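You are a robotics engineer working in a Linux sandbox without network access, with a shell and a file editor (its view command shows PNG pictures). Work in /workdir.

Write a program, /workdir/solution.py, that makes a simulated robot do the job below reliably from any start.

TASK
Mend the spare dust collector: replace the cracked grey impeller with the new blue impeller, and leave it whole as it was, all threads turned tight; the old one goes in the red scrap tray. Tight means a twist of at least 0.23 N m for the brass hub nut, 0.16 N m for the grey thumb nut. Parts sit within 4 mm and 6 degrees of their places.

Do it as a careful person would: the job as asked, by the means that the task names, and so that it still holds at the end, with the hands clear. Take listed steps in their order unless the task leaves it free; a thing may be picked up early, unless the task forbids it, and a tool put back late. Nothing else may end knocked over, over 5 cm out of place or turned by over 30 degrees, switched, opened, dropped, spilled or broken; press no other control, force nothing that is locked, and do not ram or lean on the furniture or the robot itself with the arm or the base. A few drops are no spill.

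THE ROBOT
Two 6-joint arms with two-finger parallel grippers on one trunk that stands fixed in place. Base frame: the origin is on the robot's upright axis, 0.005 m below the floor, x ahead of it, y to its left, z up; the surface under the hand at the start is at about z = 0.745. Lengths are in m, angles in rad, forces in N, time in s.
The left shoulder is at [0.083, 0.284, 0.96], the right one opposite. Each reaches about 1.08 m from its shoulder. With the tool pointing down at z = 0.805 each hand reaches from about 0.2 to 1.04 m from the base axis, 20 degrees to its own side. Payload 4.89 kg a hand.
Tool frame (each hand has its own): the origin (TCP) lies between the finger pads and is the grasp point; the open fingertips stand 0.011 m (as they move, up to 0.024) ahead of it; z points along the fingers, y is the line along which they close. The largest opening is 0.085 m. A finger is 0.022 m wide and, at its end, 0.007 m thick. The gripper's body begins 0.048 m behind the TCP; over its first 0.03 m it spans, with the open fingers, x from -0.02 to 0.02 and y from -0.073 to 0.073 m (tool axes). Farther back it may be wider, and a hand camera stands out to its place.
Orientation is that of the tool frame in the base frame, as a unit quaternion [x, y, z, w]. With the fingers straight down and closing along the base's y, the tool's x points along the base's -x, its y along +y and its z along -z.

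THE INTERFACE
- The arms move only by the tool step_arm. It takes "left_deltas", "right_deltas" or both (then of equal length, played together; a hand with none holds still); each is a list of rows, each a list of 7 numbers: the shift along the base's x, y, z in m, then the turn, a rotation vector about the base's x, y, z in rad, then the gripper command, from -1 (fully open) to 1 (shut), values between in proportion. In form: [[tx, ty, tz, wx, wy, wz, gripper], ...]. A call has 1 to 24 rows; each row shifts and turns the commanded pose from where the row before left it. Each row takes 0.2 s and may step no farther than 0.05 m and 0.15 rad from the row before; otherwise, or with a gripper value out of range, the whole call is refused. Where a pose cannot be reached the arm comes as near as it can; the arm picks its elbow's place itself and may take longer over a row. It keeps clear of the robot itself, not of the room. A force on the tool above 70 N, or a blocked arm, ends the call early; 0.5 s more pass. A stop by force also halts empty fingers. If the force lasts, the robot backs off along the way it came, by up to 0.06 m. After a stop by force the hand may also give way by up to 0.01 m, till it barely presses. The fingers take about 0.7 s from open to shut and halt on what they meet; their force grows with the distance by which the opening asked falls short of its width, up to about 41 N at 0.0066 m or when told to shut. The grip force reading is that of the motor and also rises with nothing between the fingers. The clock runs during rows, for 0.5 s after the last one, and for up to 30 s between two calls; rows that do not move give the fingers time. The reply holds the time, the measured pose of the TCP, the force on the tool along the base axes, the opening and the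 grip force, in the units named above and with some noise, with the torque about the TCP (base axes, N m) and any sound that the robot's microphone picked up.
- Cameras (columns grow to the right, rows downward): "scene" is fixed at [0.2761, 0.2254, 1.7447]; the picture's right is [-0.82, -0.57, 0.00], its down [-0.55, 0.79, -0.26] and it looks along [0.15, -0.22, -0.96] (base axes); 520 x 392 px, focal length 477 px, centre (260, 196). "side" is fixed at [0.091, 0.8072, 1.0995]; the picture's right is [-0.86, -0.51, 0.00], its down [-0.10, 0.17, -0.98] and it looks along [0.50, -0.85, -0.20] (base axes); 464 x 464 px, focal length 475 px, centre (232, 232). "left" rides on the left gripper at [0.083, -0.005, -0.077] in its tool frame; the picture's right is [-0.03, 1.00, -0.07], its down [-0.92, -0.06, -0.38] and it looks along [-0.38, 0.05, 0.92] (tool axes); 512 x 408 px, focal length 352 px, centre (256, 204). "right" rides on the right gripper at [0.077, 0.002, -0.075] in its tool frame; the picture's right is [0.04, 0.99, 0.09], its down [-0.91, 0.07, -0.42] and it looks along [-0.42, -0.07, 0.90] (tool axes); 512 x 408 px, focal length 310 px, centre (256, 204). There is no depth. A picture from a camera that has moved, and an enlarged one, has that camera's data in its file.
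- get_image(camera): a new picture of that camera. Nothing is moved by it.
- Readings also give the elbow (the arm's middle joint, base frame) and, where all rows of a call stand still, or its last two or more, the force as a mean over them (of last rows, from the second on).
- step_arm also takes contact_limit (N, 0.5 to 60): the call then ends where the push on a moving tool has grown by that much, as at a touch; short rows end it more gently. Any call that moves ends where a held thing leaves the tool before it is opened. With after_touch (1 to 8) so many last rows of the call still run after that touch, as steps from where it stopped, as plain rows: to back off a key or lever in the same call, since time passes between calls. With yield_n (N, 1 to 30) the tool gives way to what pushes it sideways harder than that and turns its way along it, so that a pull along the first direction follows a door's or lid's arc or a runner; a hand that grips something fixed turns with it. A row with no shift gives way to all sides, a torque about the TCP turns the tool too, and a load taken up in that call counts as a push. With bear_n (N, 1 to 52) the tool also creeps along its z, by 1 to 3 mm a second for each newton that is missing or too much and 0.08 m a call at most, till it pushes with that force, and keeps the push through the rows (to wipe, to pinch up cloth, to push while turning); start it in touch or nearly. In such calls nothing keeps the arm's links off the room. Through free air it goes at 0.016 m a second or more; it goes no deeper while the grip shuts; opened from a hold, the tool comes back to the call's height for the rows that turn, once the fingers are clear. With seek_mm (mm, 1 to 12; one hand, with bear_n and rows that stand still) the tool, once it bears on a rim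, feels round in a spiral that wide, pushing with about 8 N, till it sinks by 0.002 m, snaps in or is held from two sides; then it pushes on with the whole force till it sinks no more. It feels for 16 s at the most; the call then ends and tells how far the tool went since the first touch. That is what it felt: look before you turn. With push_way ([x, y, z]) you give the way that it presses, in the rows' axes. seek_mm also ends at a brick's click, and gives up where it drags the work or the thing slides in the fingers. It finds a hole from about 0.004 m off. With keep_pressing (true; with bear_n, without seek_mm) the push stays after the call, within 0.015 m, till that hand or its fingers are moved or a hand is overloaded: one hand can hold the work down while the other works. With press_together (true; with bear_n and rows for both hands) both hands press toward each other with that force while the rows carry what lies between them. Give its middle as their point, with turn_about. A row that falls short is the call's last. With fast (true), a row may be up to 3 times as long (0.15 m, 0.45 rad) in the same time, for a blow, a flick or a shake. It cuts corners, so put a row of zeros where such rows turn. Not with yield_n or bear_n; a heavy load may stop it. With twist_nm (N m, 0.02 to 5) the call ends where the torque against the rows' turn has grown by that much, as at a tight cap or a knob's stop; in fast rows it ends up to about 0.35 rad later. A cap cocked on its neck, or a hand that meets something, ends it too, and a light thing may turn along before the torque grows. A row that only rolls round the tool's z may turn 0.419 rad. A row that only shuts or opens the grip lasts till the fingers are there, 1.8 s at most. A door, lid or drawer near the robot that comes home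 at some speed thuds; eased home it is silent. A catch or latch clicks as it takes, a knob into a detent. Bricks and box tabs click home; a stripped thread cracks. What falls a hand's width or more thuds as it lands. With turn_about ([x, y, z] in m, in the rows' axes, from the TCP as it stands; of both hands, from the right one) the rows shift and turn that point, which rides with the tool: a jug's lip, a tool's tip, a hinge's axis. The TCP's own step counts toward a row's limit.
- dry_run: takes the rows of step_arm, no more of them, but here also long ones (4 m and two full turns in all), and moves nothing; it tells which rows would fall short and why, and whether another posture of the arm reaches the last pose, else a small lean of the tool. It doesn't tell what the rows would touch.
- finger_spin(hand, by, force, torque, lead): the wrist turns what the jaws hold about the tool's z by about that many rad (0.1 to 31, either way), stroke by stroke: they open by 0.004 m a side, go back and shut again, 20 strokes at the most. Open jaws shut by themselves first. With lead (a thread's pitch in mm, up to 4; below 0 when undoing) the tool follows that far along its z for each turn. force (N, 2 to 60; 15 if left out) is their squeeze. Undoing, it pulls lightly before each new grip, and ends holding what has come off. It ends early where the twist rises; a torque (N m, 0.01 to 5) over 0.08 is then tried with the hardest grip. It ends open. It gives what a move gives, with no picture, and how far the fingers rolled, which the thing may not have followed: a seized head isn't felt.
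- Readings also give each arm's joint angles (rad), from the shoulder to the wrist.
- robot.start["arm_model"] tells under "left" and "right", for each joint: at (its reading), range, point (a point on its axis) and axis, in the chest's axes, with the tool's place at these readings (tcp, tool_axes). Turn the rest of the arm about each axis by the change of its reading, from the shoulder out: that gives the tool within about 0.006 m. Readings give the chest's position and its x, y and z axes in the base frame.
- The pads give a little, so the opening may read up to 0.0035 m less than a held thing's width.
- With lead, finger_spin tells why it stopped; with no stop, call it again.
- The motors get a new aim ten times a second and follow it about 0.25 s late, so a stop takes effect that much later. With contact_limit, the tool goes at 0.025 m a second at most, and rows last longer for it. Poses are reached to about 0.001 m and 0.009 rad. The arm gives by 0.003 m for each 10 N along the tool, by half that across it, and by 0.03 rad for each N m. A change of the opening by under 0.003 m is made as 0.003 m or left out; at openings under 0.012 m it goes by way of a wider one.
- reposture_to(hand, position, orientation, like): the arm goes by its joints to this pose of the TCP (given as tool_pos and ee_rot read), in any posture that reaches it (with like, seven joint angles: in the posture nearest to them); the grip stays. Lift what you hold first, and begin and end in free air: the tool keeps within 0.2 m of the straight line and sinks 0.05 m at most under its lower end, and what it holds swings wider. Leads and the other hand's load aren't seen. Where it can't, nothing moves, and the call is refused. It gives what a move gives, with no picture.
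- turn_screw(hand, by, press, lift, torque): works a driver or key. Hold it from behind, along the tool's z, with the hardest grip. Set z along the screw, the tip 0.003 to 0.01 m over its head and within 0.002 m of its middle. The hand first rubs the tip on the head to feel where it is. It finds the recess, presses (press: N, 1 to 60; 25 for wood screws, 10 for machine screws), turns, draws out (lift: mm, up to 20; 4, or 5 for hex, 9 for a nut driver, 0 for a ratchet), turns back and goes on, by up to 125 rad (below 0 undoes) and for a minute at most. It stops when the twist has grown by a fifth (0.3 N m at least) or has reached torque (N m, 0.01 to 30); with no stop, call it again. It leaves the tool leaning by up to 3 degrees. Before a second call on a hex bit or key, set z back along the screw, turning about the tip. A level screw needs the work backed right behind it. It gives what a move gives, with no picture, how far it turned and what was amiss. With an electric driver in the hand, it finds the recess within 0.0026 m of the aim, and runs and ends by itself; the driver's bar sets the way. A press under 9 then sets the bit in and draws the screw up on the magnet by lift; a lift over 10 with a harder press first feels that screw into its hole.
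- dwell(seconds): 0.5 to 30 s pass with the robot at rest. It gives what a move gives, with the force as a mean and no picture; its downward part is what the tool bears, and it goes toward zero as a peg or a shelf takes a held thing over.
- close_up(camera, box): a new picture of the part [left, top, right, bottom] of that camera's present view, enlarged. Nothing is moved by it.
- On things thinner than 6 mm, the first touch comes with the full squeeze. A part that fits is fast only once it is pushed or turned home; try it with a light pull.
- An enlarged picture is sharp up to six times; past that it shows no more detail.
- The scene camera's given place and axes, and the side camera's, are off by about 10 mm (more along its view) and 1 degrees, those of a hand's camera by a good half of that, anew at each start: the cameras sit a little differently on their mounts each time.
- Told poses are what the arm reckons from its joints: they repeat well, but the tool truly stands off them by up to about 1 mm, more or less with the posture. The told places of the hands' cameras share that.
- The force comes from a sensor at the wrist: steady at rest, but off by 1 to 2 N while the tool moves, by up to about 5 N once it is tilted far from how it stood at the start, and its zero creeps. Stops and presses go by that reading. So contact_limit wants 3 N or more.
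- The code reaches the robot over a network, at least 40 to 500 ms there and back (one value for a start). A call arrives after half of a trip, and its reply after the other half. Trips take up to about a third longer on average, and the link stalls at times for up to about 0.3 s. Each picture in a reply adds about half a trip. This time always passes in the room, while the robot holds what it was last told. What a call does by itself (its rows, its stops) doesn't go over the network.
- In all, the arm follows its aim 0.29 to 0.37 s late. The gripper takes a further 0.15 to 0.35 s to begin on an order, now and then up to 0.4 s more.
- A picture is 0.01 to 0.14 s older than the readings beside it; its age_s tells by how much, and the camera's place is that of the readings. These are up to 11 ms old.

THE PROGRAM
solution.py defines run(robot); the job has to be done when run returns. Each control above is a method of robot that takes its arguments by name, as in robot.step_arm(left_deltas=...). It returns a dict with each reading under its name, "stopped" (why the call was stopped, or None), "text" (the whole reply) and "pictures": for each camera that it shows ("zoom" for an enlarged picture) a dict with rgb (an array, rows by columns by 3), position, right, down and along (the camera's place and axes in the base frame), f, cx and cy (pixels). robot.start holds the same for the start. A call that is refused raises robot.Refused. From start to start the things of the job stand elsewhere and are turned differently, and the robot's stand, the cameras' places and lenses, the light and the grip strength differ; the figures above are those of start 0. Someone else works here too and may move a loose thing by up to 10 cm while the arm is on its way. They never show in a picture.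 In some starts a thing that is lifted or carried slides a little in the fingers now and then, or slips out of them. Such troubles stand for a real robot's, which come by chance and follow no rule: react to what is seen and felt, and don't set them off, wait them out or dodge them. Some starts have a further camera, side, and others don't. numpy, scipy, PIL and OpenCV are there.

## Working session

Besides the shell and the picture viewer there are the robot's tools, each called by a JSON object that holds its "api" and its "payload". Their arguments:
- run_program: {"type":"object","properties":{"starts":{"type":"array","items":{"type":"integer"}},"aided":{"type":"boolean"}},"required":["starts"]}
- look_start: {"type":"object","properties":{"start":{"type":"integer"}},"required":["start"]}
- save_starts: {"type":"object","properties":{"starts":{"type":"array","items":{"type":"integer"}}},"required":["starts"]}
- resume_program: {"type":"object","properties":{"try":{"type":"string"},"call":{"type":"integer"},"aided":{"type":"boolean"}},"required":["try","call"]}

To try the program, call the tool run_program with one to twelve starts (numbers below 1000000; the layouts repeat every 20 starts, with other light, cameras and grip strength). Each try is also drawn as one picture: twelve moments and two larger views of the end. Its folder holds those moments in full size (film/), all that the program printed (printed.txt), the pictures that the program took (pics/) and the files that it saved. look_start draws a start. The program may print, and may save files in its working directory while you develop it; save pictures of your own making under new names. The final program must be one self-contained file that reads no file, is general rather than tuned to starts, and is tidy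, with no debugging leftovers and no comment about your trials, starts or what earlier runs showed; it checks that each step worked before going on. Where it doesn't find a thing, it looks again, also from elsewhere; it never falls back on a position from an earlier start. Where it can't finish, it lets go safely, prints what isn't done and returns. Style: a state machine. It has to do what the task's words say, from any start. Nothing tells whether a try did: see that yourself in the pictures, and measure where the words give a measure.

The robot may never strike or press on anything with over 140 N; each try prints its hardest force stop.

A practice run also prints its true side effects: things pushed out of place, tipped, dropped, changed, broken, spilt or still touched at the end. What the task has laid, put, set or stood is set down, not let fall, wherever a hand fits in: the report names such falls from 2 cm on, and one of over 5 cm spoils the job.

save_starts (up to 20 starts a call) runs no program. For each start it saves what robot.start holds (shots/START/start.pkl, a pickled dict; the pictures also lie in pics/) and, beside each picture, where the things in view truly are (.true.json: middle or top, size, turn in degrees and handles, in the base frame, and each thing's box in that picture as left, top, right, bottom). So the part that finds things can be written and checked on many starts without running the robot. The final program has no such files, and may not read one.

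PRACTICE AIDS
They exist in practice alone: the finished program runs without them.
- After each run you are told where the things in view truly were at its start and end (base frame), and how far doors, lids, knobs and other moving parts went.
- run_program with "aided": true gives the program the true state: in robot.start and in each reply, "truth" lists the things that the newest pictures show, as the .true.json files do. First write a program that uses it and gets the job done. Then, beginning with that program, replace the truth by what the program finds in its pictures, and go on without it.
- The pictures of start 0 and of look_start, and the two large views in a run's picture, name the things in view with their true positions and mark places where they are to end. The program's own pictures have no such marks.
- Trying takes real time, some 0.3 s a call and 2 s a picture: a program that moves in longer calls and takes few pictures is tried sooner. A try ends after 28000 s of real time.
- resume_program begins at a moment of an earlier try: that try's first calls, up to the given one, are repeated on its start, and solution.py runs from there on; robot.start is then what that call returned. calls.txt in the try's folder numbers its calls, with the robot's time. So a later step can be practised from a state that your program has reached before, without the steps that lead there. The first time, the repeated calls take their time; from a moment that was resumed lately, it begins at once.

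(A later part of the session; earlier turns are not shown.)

```bash
cd /workdir && cat src/5_job.py
```

```text
# --------------------------------------------------------------------------- workbench

class Workbench:
    """What is known of the things on the table, and the moves that find and handle them."""

    def __init__(self, robot):
        self.robot = robot
        self.arms = [Arm(robot, "left"), Arm(robot, "right")]
        self.table = Table(NOMINAL_TABLE_Z)
        self.case, self.tray = Thing("case", CASE), Thing("scrap tray", TRAY)
        self.thumb_nuts = [
            Part(f"{which} thumb nut", THUMB_NUT, (x, 94.3), STUD_TOP, (0, 3.2, 0), 22.2, 11, 0.16)
            for which, x in (("first", -STUD_X), ("second", STUD_X))]
        self.grille = Part("grille", GRILLE, (0, 74.2), STUD_TOP, (PAD_Y, 22, 0), 29, 20)
        self.filter = Part("filter", FILTER, (0, 74), 78, (0, 8, np.pi / 2), 9.3, 4.7)
        self.guard = Part("fan guard", GUARD, (0, 65.6), STUD_TOP, (0, 1.2, np.pi / 2), 9.3, 9)
        self.hub_nut = Part("hub nut", HUB_NUT, (0, 43.3), SHAFT_TOP, (0, 3.2, np.pi / 4), 22, 11, 0.23)
        self.old_impeller, self.new_impeller = [
            Part(name, shape, (0, 23), SHAFT_TOP, (0, 11.5, np.pi / 4), 31.7, 11)
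            for name, shape in (("cracked impeller", OLD_IMPELLER), ("blue impeller", NEW_IMPELLER))]
        self.covers = [*self.thumb_nuts, self.grille, self.filter, self.guard, self.hub_nut]
        self.parts = [*self.covers, self.old_impeller, self.new_impeller]
        self.load, self.in_hand = None, None

    # ---- where things are

    def others(self, *excepted):
        return [thing for thing in (self.case, self.tray, *self.parts)
                if thing.pose is not None and thing not in excepted]

    def seat(self, part):
        return self.case.pose @ part.seat

    def is_seated(self, part):
        if part.pose is None or part.askew or part is self.load:
            return False
        error = self.seat(part).inverse() @ part.nearest_twin(part.pose, self.case.pose.yaw)
        return (np.hypot(*error.p[:2]) < 2.5 * MM and abs(error.p[2]) < 2 * MM and error.tilt < 0.04
                and (part.round or abs(error.yaw) < 0.06))

    def is_on_thread(self, part):
        return part.torque and not part.askew and flat_distance(part.pose.p, self.seat(part).p) < 5 * MM

    def resting_heights(self, thing):
        """The heights at which the thing can lie, each with what bears it (None: the table)."""
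        heights = [(self.table.z, None)]
        if thing in self.parts:
            seat_z = self.seat(thing).p[2]
            rise = np.clip(thing.pose.p[2] - seat_z, 0, THREAD_LENGTH) if thing.torque else 0
            heights.append((seat_z + rise, self.case))
            if thing.round and self.tray.pose is not None:
                heights.append((self.table.z + TRAY_FLOOR, self.tray))
        return heights

    def bearer_at(self, point):
        return next((thing for thing in (self.case, self.tray)
                     if thing.pose is not None and thing.covers(point)), None)

    # ---- moving

    def outline(self, hand):
        points = self.arm.outline(hand)
        if self.load:
            rim = np.vstack([ring(self.load.radius * share, 0, 16) for share in (0.5, 1)])
            points = np.vstack([points, (hand @ self.in_hand).apply(rim)])
        return points

    def clear_height(self, start, goal):
        """The lowest height at which hand and load pass over everything between two poses."""
        relief = self.table.relief(self.others(self.load), spared=(start.p, goal.p))
        poses = self.arm.path(start.at_height(0), goal.at_height(0), 0.015, 0.2)
        return self.table.depth(np.vstack([self.outline(pose) for pose in poses]), relief).max() + 0.015

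    def cross(self, goal):
        """Go up, and across to above goal."""
        arm = self.arm
        turned = np.linalg.norm(turn_vector(goal.R @ arm.aim.R.T))
        if flat_distance(arm.aim.p, goal.p) > 0.012 or turned > 0.2:
            z = max(self.clear_height(arm.aim, goal), min(arm.aim.p[2], goal.p[2]))
            if z > arm.aim.p[2] + MM:
                arm.move(arm.aim.at_height(z))
            if not self.load:
                arm.roll_to(arm.wrist(goal))
            arm.move(goal.at_height(max(z, goal.p[2])))

    def travel(self, goal):
        """Go to goal from above; by feel, where something may be in the way."""
        self.cross(goal)
        cramped = goal.p[2] < self.arm.aim.p[2] - MM and self.clash(goal, self.table.relief(())) > 0.1
        if cramped and self.arm.feel(goal, force=4, stride=5 * MM):
            raise Setback("the hand met something on its way down")
        self.arm.move(goal, pause=1)

    def rest(self, arm):
        z = self.table.z + OVERVIEW
        arm.move(arm.aim.at_height(z))
        arm.move(Pose([0.32, 0.68 * arm.sign, z]))

    def clash(self, hand, relief):
        return float(self.table.depth(self.arm.outline(hand), relief).clip(0, None).sum())

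    def usual_yaw(self, part):
        """The hand's yaw for a part in the unit, with the camera on the robot's side."""
        return wrap(self.case.pose.yaw + part.grip.yaw, np.pi / 2 if part.round else np.pi)

    def roomiest(self, part, hands):
        """Of several poses of the hand at one place, the one that keeps clear best."""
        others = self.others(part)
        relief = self.table.relief(others)
        in_unit = self.case.covers(hands[0].p) and not part.askew
        spread = part.opening / 2 + np.array([0, 0.005, 0.01])
        fingertips = grid((-0.012, 0, 0.012), (*spread, *-spread), -0.022)

        def cost(hand):
            blocked = sum(thing.hides(hand.apply(fingertips), hand.p + UP).sum() for thing in others)
            return (abs(self.arm.wrist(hand)) > WRIST_RANGE, blocked,
                    (0 if in_unit else 50 * self.clash(hand, relief))
                    + abs(wrap(hand.yaw - self.usual_yaw(part))))

        return min(hands, key=cost)

    def grasp(self, part):
        """The hand's pose for gripping the part where it is."""
        return self.roomiest(part, part.grasps())

    def delivery(self, place):
        """The hand's pose that puts its load at place."""
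        turns = self.load.turns if self.load.round else [Pose()]
        return self.roomiest(self.load, [place @ turned @ self.in_hand.inverse() for turned in turns])

    def choose_spot(self, part, arms):
        """A free place on the table for the part, close to the unit and in reach of the arms."""
        things = self.others(part) + [Thing(other.name, other.shape, other.spot, other.scale)
                                      for other in self.parts if other.spot and other is not part]
        relief = self.table.relief(things)
        start = Pose(self.case.pose.p, yaw=self.usual_yaw(part))
        for margin in (0.035, 0.022, 0.012):
            offers = []
            for spot in self.table.free_spots(part, self.case.pose.yaw, things, margin):
                hand = Pose((spot @ part.grip).p, start.R)
                if all(arm.reaches_easily(hand.p) for arm in arms):
                    cost = flat_distance(spot.p, start.p) + 10 * self.clash(hand, relief)
                    offers.append((cost, spot, hand))
            if offers:
                offers = sorted(offers, key=lambda offer: offer[0])[:400:10]
                return min(offers, key=lambda offer: offer[0] + 2 * self.clear_height(start, offer[2]))[1]
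        raise Hopeless(f"there is no room on the table for the {part.name}")

    def spot_for(self, part, arms=()):
        """The part's place on the table; a new one where something else has come to lie there."""
        if part.spot:
            laid = Thing(part.name, part.shape, part.spot, part.scale)
            cells = self.table.cells[laid.covers(self.table.cells, 0.02)]
            if not any(thing.covers(cells).any() for thing in self.others(part)):
                return part.spot
        part.spot = self.choose_spot(part, arms or [self.arm])
        return part.spot

    # ---- looking

    def scene_view(self):
        return View(self.robot.get_image(camera="scene")["pictures"]["scene"], np.zeros(6))

    def look_from(self, hand):
        self.travel(Pose(self.arm.within_reach(hand.p), yaw=hand.yaw))
        if self.load:
            self.load.pose = self.arm.pose @ self.in_hand
        return self.arm.look()

    def look_over(self, hand):
        """Look from that pose, or from above it where other things leave no room."""
        hand = Pose(self.arm.within_reach(hand.p), yaw=hand.yaw)
        depth = self.table.depth(self.outline(hand), self.table.relief(self.others(self.load))).max()
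        return self.look_from(hand.shifted(max(depth + 0.01, 0) * UP))

    def overviews(self, around):
        """Views from high above a point and from places about it."""
        for offset in ((0, 0), (-0.22, 0), (-0.18, 0.3), (-0.18, -0.3), (0.05, 0.3), (0.05, -0.3)):
            yield self.look_from(Pose([*around[:2] + offset, self.table.z + OVERVIEW]))

    def sightings(self, thing, view, anywhere):
        """Where the thing may lie in the view: at its believed place, or else level anywhere."""
        others = self.others(thing)
        heights = self.resting_heights(thing)

        def rests(point, bearer):
            return thing not in self.parts or self.bearer_at(point) is bearer

        starts = [thing.pose] if thing.askew else [
            thing.pose.levelled().at_height(z) for z, bearer in heights
            if thing.pose and rests(thing.pose.p, bearer)]
        found = [fit(thing, [view], start, LYING, others, 4 * MM) for start in starts]
        if anywhere and not any(sighting.sure for sighting in found):
            strays = [fit(thing, [view], start, LYING, others) for z, bearer in heights
                      for start in candidates(thing, view, z)
                      if rests(start.p, bearer) and self.table.is_open(start.p)]
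            found += [s for s in strays if thing.shape.folds or shows_bore(thing, s.pose, view)]
        return apart_from_twins([sighting for sighting in found if sighting.good], thing, others)

    def recognise(self, thing, *views, anywhere=True):
        """Update the thing's pose from the views; tell whether it shows there."""
        def merit(sighting):
            return sighting.score - min(flat_distance(sighting.pose.p, (thing.pose or sighting.pose).p), 0.15)

        found = [sighting for view in views for sighting in self.sightings(thing, view, anywhere)]
        if found:
            pose = max(found, key=merit).pose
            thing.pose = thing.nearest_twin(pose, (thing.pose or pose).yaw)
        return bool(found)

    def search(self, thing):
        """Look for the thing from high up, and last with the scene camera; tell whether it shows."""
        if any(self.recognise(thing, view) for view in self.overviews(thing.pose.p)):
            return True
        self.rest(self.arm)
        return self.recognise(thing, self.scene_view())

    def locate(self, part):
        """Find the part and measure its pose from close above it."""
        for _ in range(4):
            if part.askew:
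                self.locate_fallen(part)
                if part.askew:
                    return
            believed = part.pose
            view = self.look_from(self.grasp(part).shifted((0.075 if part.torque else 0.12) * UP))
            if self.case.covers(believed.p) and not self.locate_unit(view):
                self.search_unit()
            if not self.recognise(part, view):
                part.askew = not self.search(part)
            elif flat_distance(part.pose.p, believed.p) < 0.02:
                return
        part.askew = True
        raise Setback(f"the {part.name} cannot be made out")

    def locate_fallen(self, part):
        """Find a part that may lean or lie on other things, going round its last known place."""
        part.pose = part.pose.levelled().at_height(self.table.z)
        self.arm.grip(WIDE_OPEN)
        places = part.pose.p + np.vstack([0 * UP, ring(0.2, 0, 6), ring(0.4, 0, 12)])
        for around in filter(self.table.is_open, places):
            sighting = self.sight_fallen(part, around)
            if sighting and (sighting.score < 0.88 or flat_distance(sighting.pose.p, around) > 0.05):
                sighting = self.sight_fallen(part, sighting.pose.at_height(self.table.z).p)
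            if sighting and sighting.score > 0.78:
                break
        else:
            part.askew = False
            raise Setback(f"the {part.name} is nowhere to be seen")
        self.arm.grip(part.opening)
        part.pose = part.nearest_twin(sighting.pose, part.pose.yaw)
        if part.pose.tilt < (0.2 if part.torque else 0.03):
            part.pose = part.pose.levelled()
            part.askew = not any(abs(z - part.pose.p[2]) < 2.5 * MM and self.bearer_at(part.pose.p) is bearer
                                 for z, bearer in self.resting_heights(part))

    def sight_fallen(self, part, around):
        height = 0.2 if part.torque else 0.25
        views = [self.look_over(Pose(around + (-0.02, aside, height + rise)))
                 for aside, rise in ((0, 0.05), (0.07, 0), (-0.07, 0))]
        return fallen_fit(part, views, around, self.others(part))

    def unit_things(self):
        return [thing for thing in self.others(self.tray, self.load)
                if self.case.covers(thing.pose.p) and not thing.askew]

    def shift_unit(self, plate, pose):
        """Move the case, and all that sits in it, so that this plate comes to pose."""
        motion = pose @ plate.pose.inverse()
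        for thing in self.unit_things():
            thing.pose = motion @ thing.pose

    def locate_unit(self, view):
        """Refine the unit's pose from its upper frame; tell whether that shows where it should."""
        plate = next(filter(self.is_seated, (self.grille, self.guard)), self.case)
        others = [thing.screen() for thing in self.others(plate)]
        sighting = fit(plate, [view], plate.pose, LYING, others, 5 * MM)
        shows = sighting._replace(share=2.5 * sighting.share).score > 0.62
        if shows:
            self.shift_unit(plate, sighting.pose)
        return shows

    def search_unit(self):
        """Look for the unit from high up, then measure its pose from close above it."""
        top = next(filter(self.is_seated, (self.grille, self.filter, self.guard)), self.case)
        for view in self.overviews(self.case.pose.p):
            starts = [top.nearest_twin(start, top.pose.yaw)
                      for start in candidates(top, view, top.pose.p[2], top.pose.p, 0.3)]
            sighting = best_fit(top, [view], [top.pose, *starts], LYING, self.others(*self.unit_things()))
            if sighting and sighting.sure:
                self.shift_unit(top, sighting.pose)
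                self.locate_unit(self.look_from(Pose(self.case.pose.p + 0.22 * UP)))
                return

    def locate_load(self, view):
        """Measure how the load sits in the fingers: as it was gripped, lower, or tipped."""
        part, hand = self.load, self.arm.pose
        held = hand @ self.in_hand
        lower = [held.shifted(-slide * UP) for slide in MM * np.arange(0, 10, 3)]
        tipped = [hand @ Pose(R=turn([0, angle, 0])) @ hand.inverse() @ pose
                  for pose in lower[:3] for angle in (-0.24, -0.12, 0, 0.12, 0.24)]
        guesses = [(lower, SLID_NUT)] if part.torque else [([held], LYING), (lower, LEVEL), (tipped, ANY_POSE)]
        best = None
        for starts, spread in guesses:
            if not best or best.score < 0.88:
                sighting = best_fit(part, [view], starts, spread)
                if sighting and (not best or sighting.score > best.score + 0.12):
                    best = sighting
        if not best:
            raise Setback(f"the {part.name} has shifted in the fingers")
        part.pose = Pose(best.pose.p, hand.R) if part.torque else best.pose
        self.in_hand = hand.inverse() @ part.pose

    def sight_all_round(self, thing):
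        """Views of a thing from six sides, and where each of them shows it."""
        views, sightings = [], []
        size = 0.5 + thing.radius / 0.25
        for wrist, aside, height in ((0, 0, 0.27), (0, 0.08, 0.23), (0, -0.08, 0.23),
                                     (-1.7, 0, 0.16), (1.7, 0, 0.16), (0, 0, 0.13)):
            above = self.arm.with_wrist(thing.pose.p + (thing.height + height * size) * UP, wrist)
            view = self.look_from(above @ Pose([0, aside * size, 0]))
            sighting = rough_fit(thing, view)
            if sighting:
                sighting = sighting._replace(pose=thing.nearest_twin(sighting.pose, thing.pose.yaw))
                thing.pose = sighting.pose.levelled().at_height(thing.pose.p[2])
                views.append(view)
                sightings.append(sighting)
        if len(views) < 5:
            raise Setback(f"the hand camera does not make out the {thing.name}")
        return views, sightings

    def adopt_calibration(self, thing, result):
        if result.support < 0.75:
            raise Setback(f"the views of the {thing.name} do not agree")
        thing.pose, self.arm.mount, self.arm.calibrated = result.pose, result.mount, True

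    # ---- handling

    def reach_for(self, part):
        """Bring the open fingers around the part, with a last look on the way down."""
        arm = self.arm
        arm.grip(part.opening)
        believed = part.pose
        self.travel(self.grasp(part) @ Pose(0.05 * UP))
        seen = self.recognise(part, arm.look(), anywhere=False)
        if not (seen or part.askew) or flat_distance(believed.p, part.pose.p) > 4 * MM:
            raise Setback(f"the {part.name} is no longer where it was")
        hand = min(part.grasps(), key=lambda grasp: abs(wrap(grasp.yaw - arm.aim.yaw)))
        entry = part.full_height - part.grip.p[2] + 0.028 + 0.008 * part.askew
        arm.settle(hand @ Pose(entry * UP), 0.6 * MM)
        if arm.feel(hand) and arm.pose.p[2] > hand.p[2] + (5 if part.askew else 2.5) * MM:
            raise Setback(f"the fingers met something above the {part.name}")
        if part.round and not part.askew:
            arm.settle(hand.at_height(max(hand.p[2], arm.aim.p[2])), 0.45 * MM)

    def close_on(self, part):
        self.arm.grip(SHUT)
        if not part.fills(self.arm.gap):
            raise Setback(f"the fingers did not close on the {part.name}")

    def take(self, part):
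        """Count the part as held; a nut taken on edge is to be set down leaning, so it topples flat."""
        self.load, self.in_hand = part, self.arm.pose.inverse() @ part.pose
        part.askew = part.on_edge
        if part.on_edge:
            self.in_hand = Pose(-EDGE_GRIP * UP, turn([0, -TOPPLE, 0])) @ Pose(-part.radius * UP)

    def let_go(self):
        self.load.pose = self.arm.pose @ self.in_hand
        self.arm.grip(self.load.opening)
        self.load = None

    def load_height(self):
        return (self.arm.pose @ self.in_hand).p[2]
```

```bash
cd /workdir && cat src/6_states.py
```

```text
# --------------------------------------------------------------------------- the job

Step = namedtuple("Step", "goal part")
TAKE_OFF, SCRAP, FIT = "take off", "scrap", "fit"


class Repair(Workbench):
    """The state machine: each state is a method that returns the next one."""

    def __init__(self, robot):
        super().__init__(robot)
        self.steps = ([Step(TAKE_OFF, part) for part in self.covers]
                      + [Step(SCRAP, self.old_impeller), Step(FIT, self.new_impeller)]
                      + [Step(FIT, part) for part in reversed(self.covers)]
                      + [Step(SCRAP, self.old_impeller)])
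        self.tries = Counter()
        self.resume = self.survey
        self.views = []
        self.place = None
        self.unit_in_doubt = False

    @property
    def step(self):
        return self.steps[0]

    @property
    def part(self):
        return self.step.part

    def run(self):
        state = self.survey
        while state:
            try:
                state = state()
            except (Setback, self.robot.Refused) as trouble:
                print(f"Setback: {trouble}")
                state = self.recover
            except Hopeless as trouble:
                print(f"Giving up: {trouble}")
                state = self.give_up

    def count_try(self, what, limit):
        self.tries[self.step, what] += 1
        if self.tries[self.step, what] > limit:
            raise Hopeless(f"too many tries to {self.step.goal} the {self.part.name}")

    # ---- getting to know the table

    def survey(self):
        """Find the unit with the scene camera, or else with a hand's camera."""
        for arm in self.arms:
            self.rest(arm)
        z = NOMINAL_TABLE_Z + self.grille.seat.p[2]
        for view in itertools.chain([self.scene_view()], self.overviews(np.array([0.6, 0.1]))):
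            sighting = best_fit(self.grille, [view], candidates(self.grille, view, z), LEVEL, reach=6 * MM)
            if sighting:
                self.grille.pose = sighting.pose.at_height(z)
                self.arms.sort(key=lambda arm: flat_distance(arm.shoulder, self.grille.pose.p))
                self.rest(self.arm)
                return self.measure_unit
        raise Setback("the dust collector is nowhere to be seen")

    def measure_unit(self):
        """Calibrate the hand camera on the grille, and take the grille's height by touch."""
        arm, grille = self.arm, self.grille
        arm.grip(WIDE_OPEN)
        self.views, sightings = self.sight_all_round(grille)
        rough = calibrate(grille, self.views, sightings, 0.02)
        self.adopt_calibration(grille, rough)
        grille.scale = rough.scale
        arm.grip(0.02)
        reach = grille.height + fingertip_reach(arm.gap)
        touch = Pose(grille.pose.apply([0, 0.015, reach]), yaw=arm.aim.yaw)
        arm.move(touch.shifted(0.045 * UP))
        arm.feel(touch.shifted(-0.045 * UP), stride=2.5 * MM)
        arm.move(arm.aim.shifted(8 * MM * UP))
        if not arm.feel(arm.aim.shifted(-0.02 * UP), stride=2 * MM):
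            raise Setback("the fingers did not find the grille")
        grille.pose = grille.pose.at_height(arm.pose.p[2] - reach)
        arm.move(touch.shifted(0.08 * UP))
        result = calibrate(grille, self.views, sightings, 0.3 * MM)
        self.adopt_calibration(grille, result)
        for thing in (self.case, *self.parts):
            thing.scale = result.scale
        steel = np.array(grid((-72, 72), (-70, -40, 40, 70), GRILLE.height)) * grille.mm
        arm.gains = white_balance(self.views, grille.pose.apply(steel))
        self.case.pose = grille.pose @ grille.seat.inverse()
        for part in (*self.covers, self.old_impeller):
            part.pose = self.seat(part)
        self.table = Table(self.case.pose.p[2])
        return self.chart_table

    def chart_table(self):
        """Find the tray, the blue impeller, and a free place for each part that comes off."""
        self.arm.grip(WIDE_OPEN)
        views, scene = list(self.overviews(self.case.pose.p)), self.scene_view()
        for view in [*views, scene]:
            if self.tray.pose is None:
                self.tray.pose, self.tray.scale = find_tray(view, self.table.z) or (None, 1.0)
        if self.tray.pose is None or not (self.recognise(self.new_impeller, *views)
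                                          or self.recognise(self.new_impeller, scene)):
            raise Setback("the tray or the blue impeller is nowhere to be seen")
        for view in self.views:
            view.remount(self.arm.mount)
        self.table.chart(views + self.views, self.others())
        if not self.arm.reaches_easily(self.tray.pose.p):
            self.spot_for(self.old_impeller, self.arms)
        for part in sorted(self.covers, key=lambda part: -part.radius):
            self.spot_for(part)
        self.resume = self.inspect
        return self.inspect

    # ---- one step after the other

    def inspect(self):
        """Look at the present step's part: the step is done, or the part says what to do."""
        goal, part = self.step
        self.count_try("inspect", 14)
        self.arm.grip(part.opening)
        if self.unit_in_doubt and not (part.askew and not part.round):
            self.use(self.arms[0])
            self.search_unit()
            self.unit_in_doubt = False
        self.locate(part)
        if self.is_done():
            self.steps.pop(0)
            part.spot = None
            if not self.steps:
                return self.retreat
            self.use(self.arms[0])
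            return self.inspect
        if self.is_on_thread(part):
            self.reach_for(part)
            return self.screw_down if goal == FIT else self.loosen
        return self.pick_up

    def is_done(self):
        goal, part = self.step
        if part.askew:
            return False
        if goal == FIT:
            return part.tight and self.is_on_thread(part) if part.torque else self.is_seated(part)
        if goal == SCRAP:
            return self.tray.covers(part.pose.p, -0.04)
        return self.bearer_at(part.pose.p) is None

    def use(self, arm):
        if arm is not self.arm:
            self.rest(self.arm)
            self.arm = arm

    def pick_up(self):
        """Grip the part with an arm that can take it on, and lift it off its guide."""
        goal, part = self.step
        self.place = (self.spot_for(part) if goal == TAKE_OFF
                      else self.tray.pose if goal == SCRAP else self.seat(part))
        deliver = {TAKE_OFF: self.lay_down, SCRAP: self.scrap, FIT: self.line_up}[goal]
        able = [arm for arm in self.arms if arm.reaches((part.pose @ part.grip).p)]
        if not able:
            raise Hopeless(f"the {part.name} is out of reach")
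        direct = [arm for arm in able if arm.reaches((self.place @ part.grip).p)]
        if not direct or part.on_edge:
            self.place, deliver = self.spot_for(part, direct[:1] or self.arms), self.lay_down
        if (direct or able)[0] is not self.arm:
            self.use((direct or able)[0])
            if not self.arm.calibrated:
                self.adopt_calibration(part, calibrate(part, *self.sight_all_round(part), 0.3 * MM))
            return self.inspect
        rise = 0.04 if part.askew else 6 * MM + part.guided * self.case.covers(part.pose.p)
        self.reach_for(part)
        self.close_on(part)
        self.take(part)
        gripped = self.arm.aim
        if all(self.arm.feel(gripped.shifted(rise * UP), force=7) for _ in range(3)):
            self.arm.feel(gripped, force=7)
            self.let_go()
            raise Setback(f"the {part.name} sticks")
        self.check_grip()
        return deliver

    def lay_down(self):
        """Set the load down at the chosen place, by touch."""
        part, arm = self.load, self.arm
        self.check_grip()
        hand = self.delivery(self.place)
        self.cross(hand)
        touched = (arm.feel(hand.shifted(0.012 * UP), force=5, stride=5 * MM)
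                   or arm.feel(hand.shifted(-0.012 * UP), stride=2 * MM))
        self.check_grip()
        if not touched or self.load_height() > self.place.p[2] + 9 * MM:
            self.table.bare &= self.table.distances(self.place.p) > 0.03
            part.spot = None
            raise Setback(f"the {part.name} did not come to rest where it should")
        self.let_go()
        return self.inspect

    def scrap(self):
        """See that the tray is still there, and lay the load into its middle."""
        for _ in range(3):
            believed = self.tray.pose
            view = self.look_from(self.delivery(believed).shifted(0.11 * UP))
            if not self.recognise(self.tray, view):
                self.search(self.tray)
            elif flat_distance(believed.p, self.tray.pose.p) < 0.02 and self.arm.reaches(believed.p):
                self.place = self.tray.pose.shifted(TRAY_FLOOR * UP)
                return self.lay_down
        raise Setback("the tray is not to be found in this arm's reach")

    def line_up(self):
        """Bring the load over the unit, and measure where both of them are."""
        part = self.load
        for _ in range(3):
            believed = self.seat(part)
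            hand = self.delivery(believed.at_height(self.case.top + 0.02))
            if part is self.grille:
                view = self.look_over(hand.shifted(self.case.pose.R @ (0, 0.12, 0.06)))
            elif part is self.guard:
                view = self.look_over(hand @ Pose([-0.05, 0, 0.09]))
            else:
                view = self.look_from(hand)
            self.locate_load(view)
            if not (self.locate_unit(view) or self.tries[self.step, "recover"]):
                break
            if flat_distance(believed.p, self.seat(part).p) < 0.02:
                self.travel(self.delivery(self.seat(part).at_height(self.case.top + 0.015)))
                return self.insert
        raise Setback("the unit cannot be made out")

    def insert(self):
        """Lower the load onto its guide; feel around where it catches."""
        part, arm = self.load, self.arm
        end = self.seat(part).shifted(THREAD_LENGTH * bool(part.torque) * UP)
        above = self.seat(part).shifted((part.guided + 4 * MM) * UP)
        for offset in MM * np.vstack([(0, 0, 0), (0, 0, 0), ring(1.2, 0, 5), ring(2.3, 0, 7)]):
            arm.settle(self.delivery(above).shifted(offset), lever=0 if part.round else 0.075)
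            touched = arm.feel(arm.aim.shifted(end.p - above.p - 9 * MM * UP), stride=2.4 * MM)
            self.check_grip()
            if not touched:
                raise Setback(f"the {part.name} met nothing at its seat")
            if self.load_height() > end.p[2] + 1.8 * MM:
                self.locate_load(arm.look())
            if self.load_height() < end.p[2] + 1.8 * MM:
                if part.torque:
                    part.pose = end
                    return self.screw_down
                self.let_go()
                return self.inspect
            arm.move(arm.aim.at_height(self.delivery(above).p[2]), stride=0.01)
        raise Setback(f"the {part.name} does not go onto its seat")

    def check_grip(self):
        if not self.load.fills(self.arm.gap):
            raise Setback(f"the {self.load.name} slipped out of the fingers")

    # ---- threads

    def wind_back(self, nut, wrist):
        """Open the fingers and turn the wrist to that angle, at the height of the nut."""
        arm = self.arm
        arm.grip(nut.opening)
        arm.roll(wrist - arm.wrist(arm.aim), (nut.pose @ nut.grip).p[2] - arm.aim.p[2])
        arm.correct(0.8 * MM)

    def advance(self, nut, rise):
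        """Reckon the nut to have gone so far up its thread; give its height over the seat."""
        seat_z = self.seat(nut).p[2]
        height = np.clip(nut.pose.p[2] + rise - seat_z, 0, THREAD_LENGTH)
        nut.pose = nut.pose.at_height(seat_z + height)
        return height

    def loosen(self):
        """Turn the nut loose while holding the unit down."""
        nut, arm = self.part, self.arm
        self.wind_back(nut, -WRIST_RANGE)
        self.close_on(nut)
        gripped_z = arm.aim.p[2]
        arm.move(arm.aim.shifted(-PRESS * UP))
        arm.roll(0.9, -1.5 * MM, swing=0.1)
        arm.move(arm.aim.at_height(gripped_z))
        nut.tight = False
        return self.unscrew

    def unscrew(self):
        """Turn the nut up its thread stroke by stroke, till a light pull lifts it."""
        nut, arm = self.part, self.arm
        for _ in range(11):
            if arm.roll(WRIST_RANGE - arm.wrist(arm.aim), STROKE_RISE, twist_nm=0.25):
                raise Setback(f"the {nut.name} does not turn freely")
            if self.advance(nut, STROKE_RISE) > THREAD_LENGTH - 0.5 * MM:
                self.take(nut)
                if not arm.feel(arm.aim.shifted(7 * MM * UP), stride=2 * MM):
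                    self.in_hand, self.place = Pose(self.in_hand.p * UP), self.spot_for(nut)
                    return self.lay_down
                self.load = None
            self.wind_back(nut, -WRIST_RANGE)
            self.close_on(nut)
        raise Setback(f"the {nut.name} does not come off")

    def screw_down(self):
        """Turn the nut down its thread stroke by stroke, the last ones slowly, till it bears."""
        nut, arm = self.part, self.arm
        for _ in range(10):
            if self.load:
                self.load = None
                arm.roll_to(WRIST_RANGE)
            else:
                self.wind_back(nut, WRIST_RANGE)
                self.close_on(nut)
            arm.move(arm.aim.shifted(-2 * MM * UP))
            if self.advance(nut, -STROKE_RISE) < 1.5 * MM:
                if arm.roll(-WRIST_RANGE - arm.wrist(arm.aim), -STROKE_RISE, swing=0.125, twist_nm=0.1):
                    return self.tighten
            elif arm.roll(-WRIST_RANGE - arm.wrist(arm.aim), -STROKE_RISE, twist_nm=0.15):
                break
        self.steps.insert(0, Step(TAKE_OFF, nut))
        raise Setback(f"the {nut.name} does not run down its thread")

    def tighten(self):
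        """Turn the nut on in small steps, holding the unit down, till the twist is well over tight."""
        nut, arm = self.part, self.arm
        self.count_try("tighten", 6)
        self.advance(nut, -THREAD_LENGTH)
        self.wind_back(nut, min(arm.wrist(arm.aim) + 1.5, WRIST_RANGE))
        zero = arm.twist
        self.close_on(nut)
        arm.move(arm.aim.shifted(-PRESS * UP))
        twists = []
        while len(twists) < 18 and sum(twists[-5:-1]) / 4 < nut.torque + 0.1:
            arm.roll(-0.06, -0.1 * MM)
            twists.append(arm.twist - zero)
        nut.tight = np.mean(twists[-4:]) > nut.torque + 0.05 and twists[-1] > nut.torque / 2
        arm.move(arm.aim.at_height(arm.pose.p[2] + MM))
        arm.grip(nut.opening)
        return self.inspect if nut.tight else self.screw_down

    # ---- endings

    def recover(self):
        """Get the hand free and look afresh; a part that is still held is laid on the table first."""
        self.count_try("recover", 7)
        arm, part = self.arm, self.part
        arm.aim = arm.pose
        if self.load and not part.fills(arm.gap):
            self.let_go()
            part.askew = True
        elif not self.load:
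            part.askew |= self.tries[self.step, "recover"] > 1
            if arm.opening == SHUT:
                arm.grip(min(max(arm.gap + 0.008, part.opening), WIDE_OPEN))
        arm.feel(arm.aim @ Pose(0.04 * UP), force=8)
        self.unit_in_doubt = True
        if self.load:
            self.place = self.spot_for(part)
            return self.lay_down
        return self.resume

    def retreat(self):
        try:
            self.rest(self.arm)
        except (Setback, self.robot.Refused) as trouble:
            print(f"The hand could not withdraw: {trouble}")
        for goal, part in self.steps:
            print(f"Not done: {goal} the {part.name}")
        if not self.steps:
            print("The dust collector is mended.")

    def give_up(self):
        """Lower a part that is still held until it rests, and let go of it."""
        if self.load:
            self.arm.feel(self.arm.aim.at_height(self.table.z + 0.02))
            self.let_go()
        elif self.arm.opening == SHUT:
            self.arm.grip(self.part.opening)
        return self.retreat


def run(robot):
    Repair(robot).run()
```

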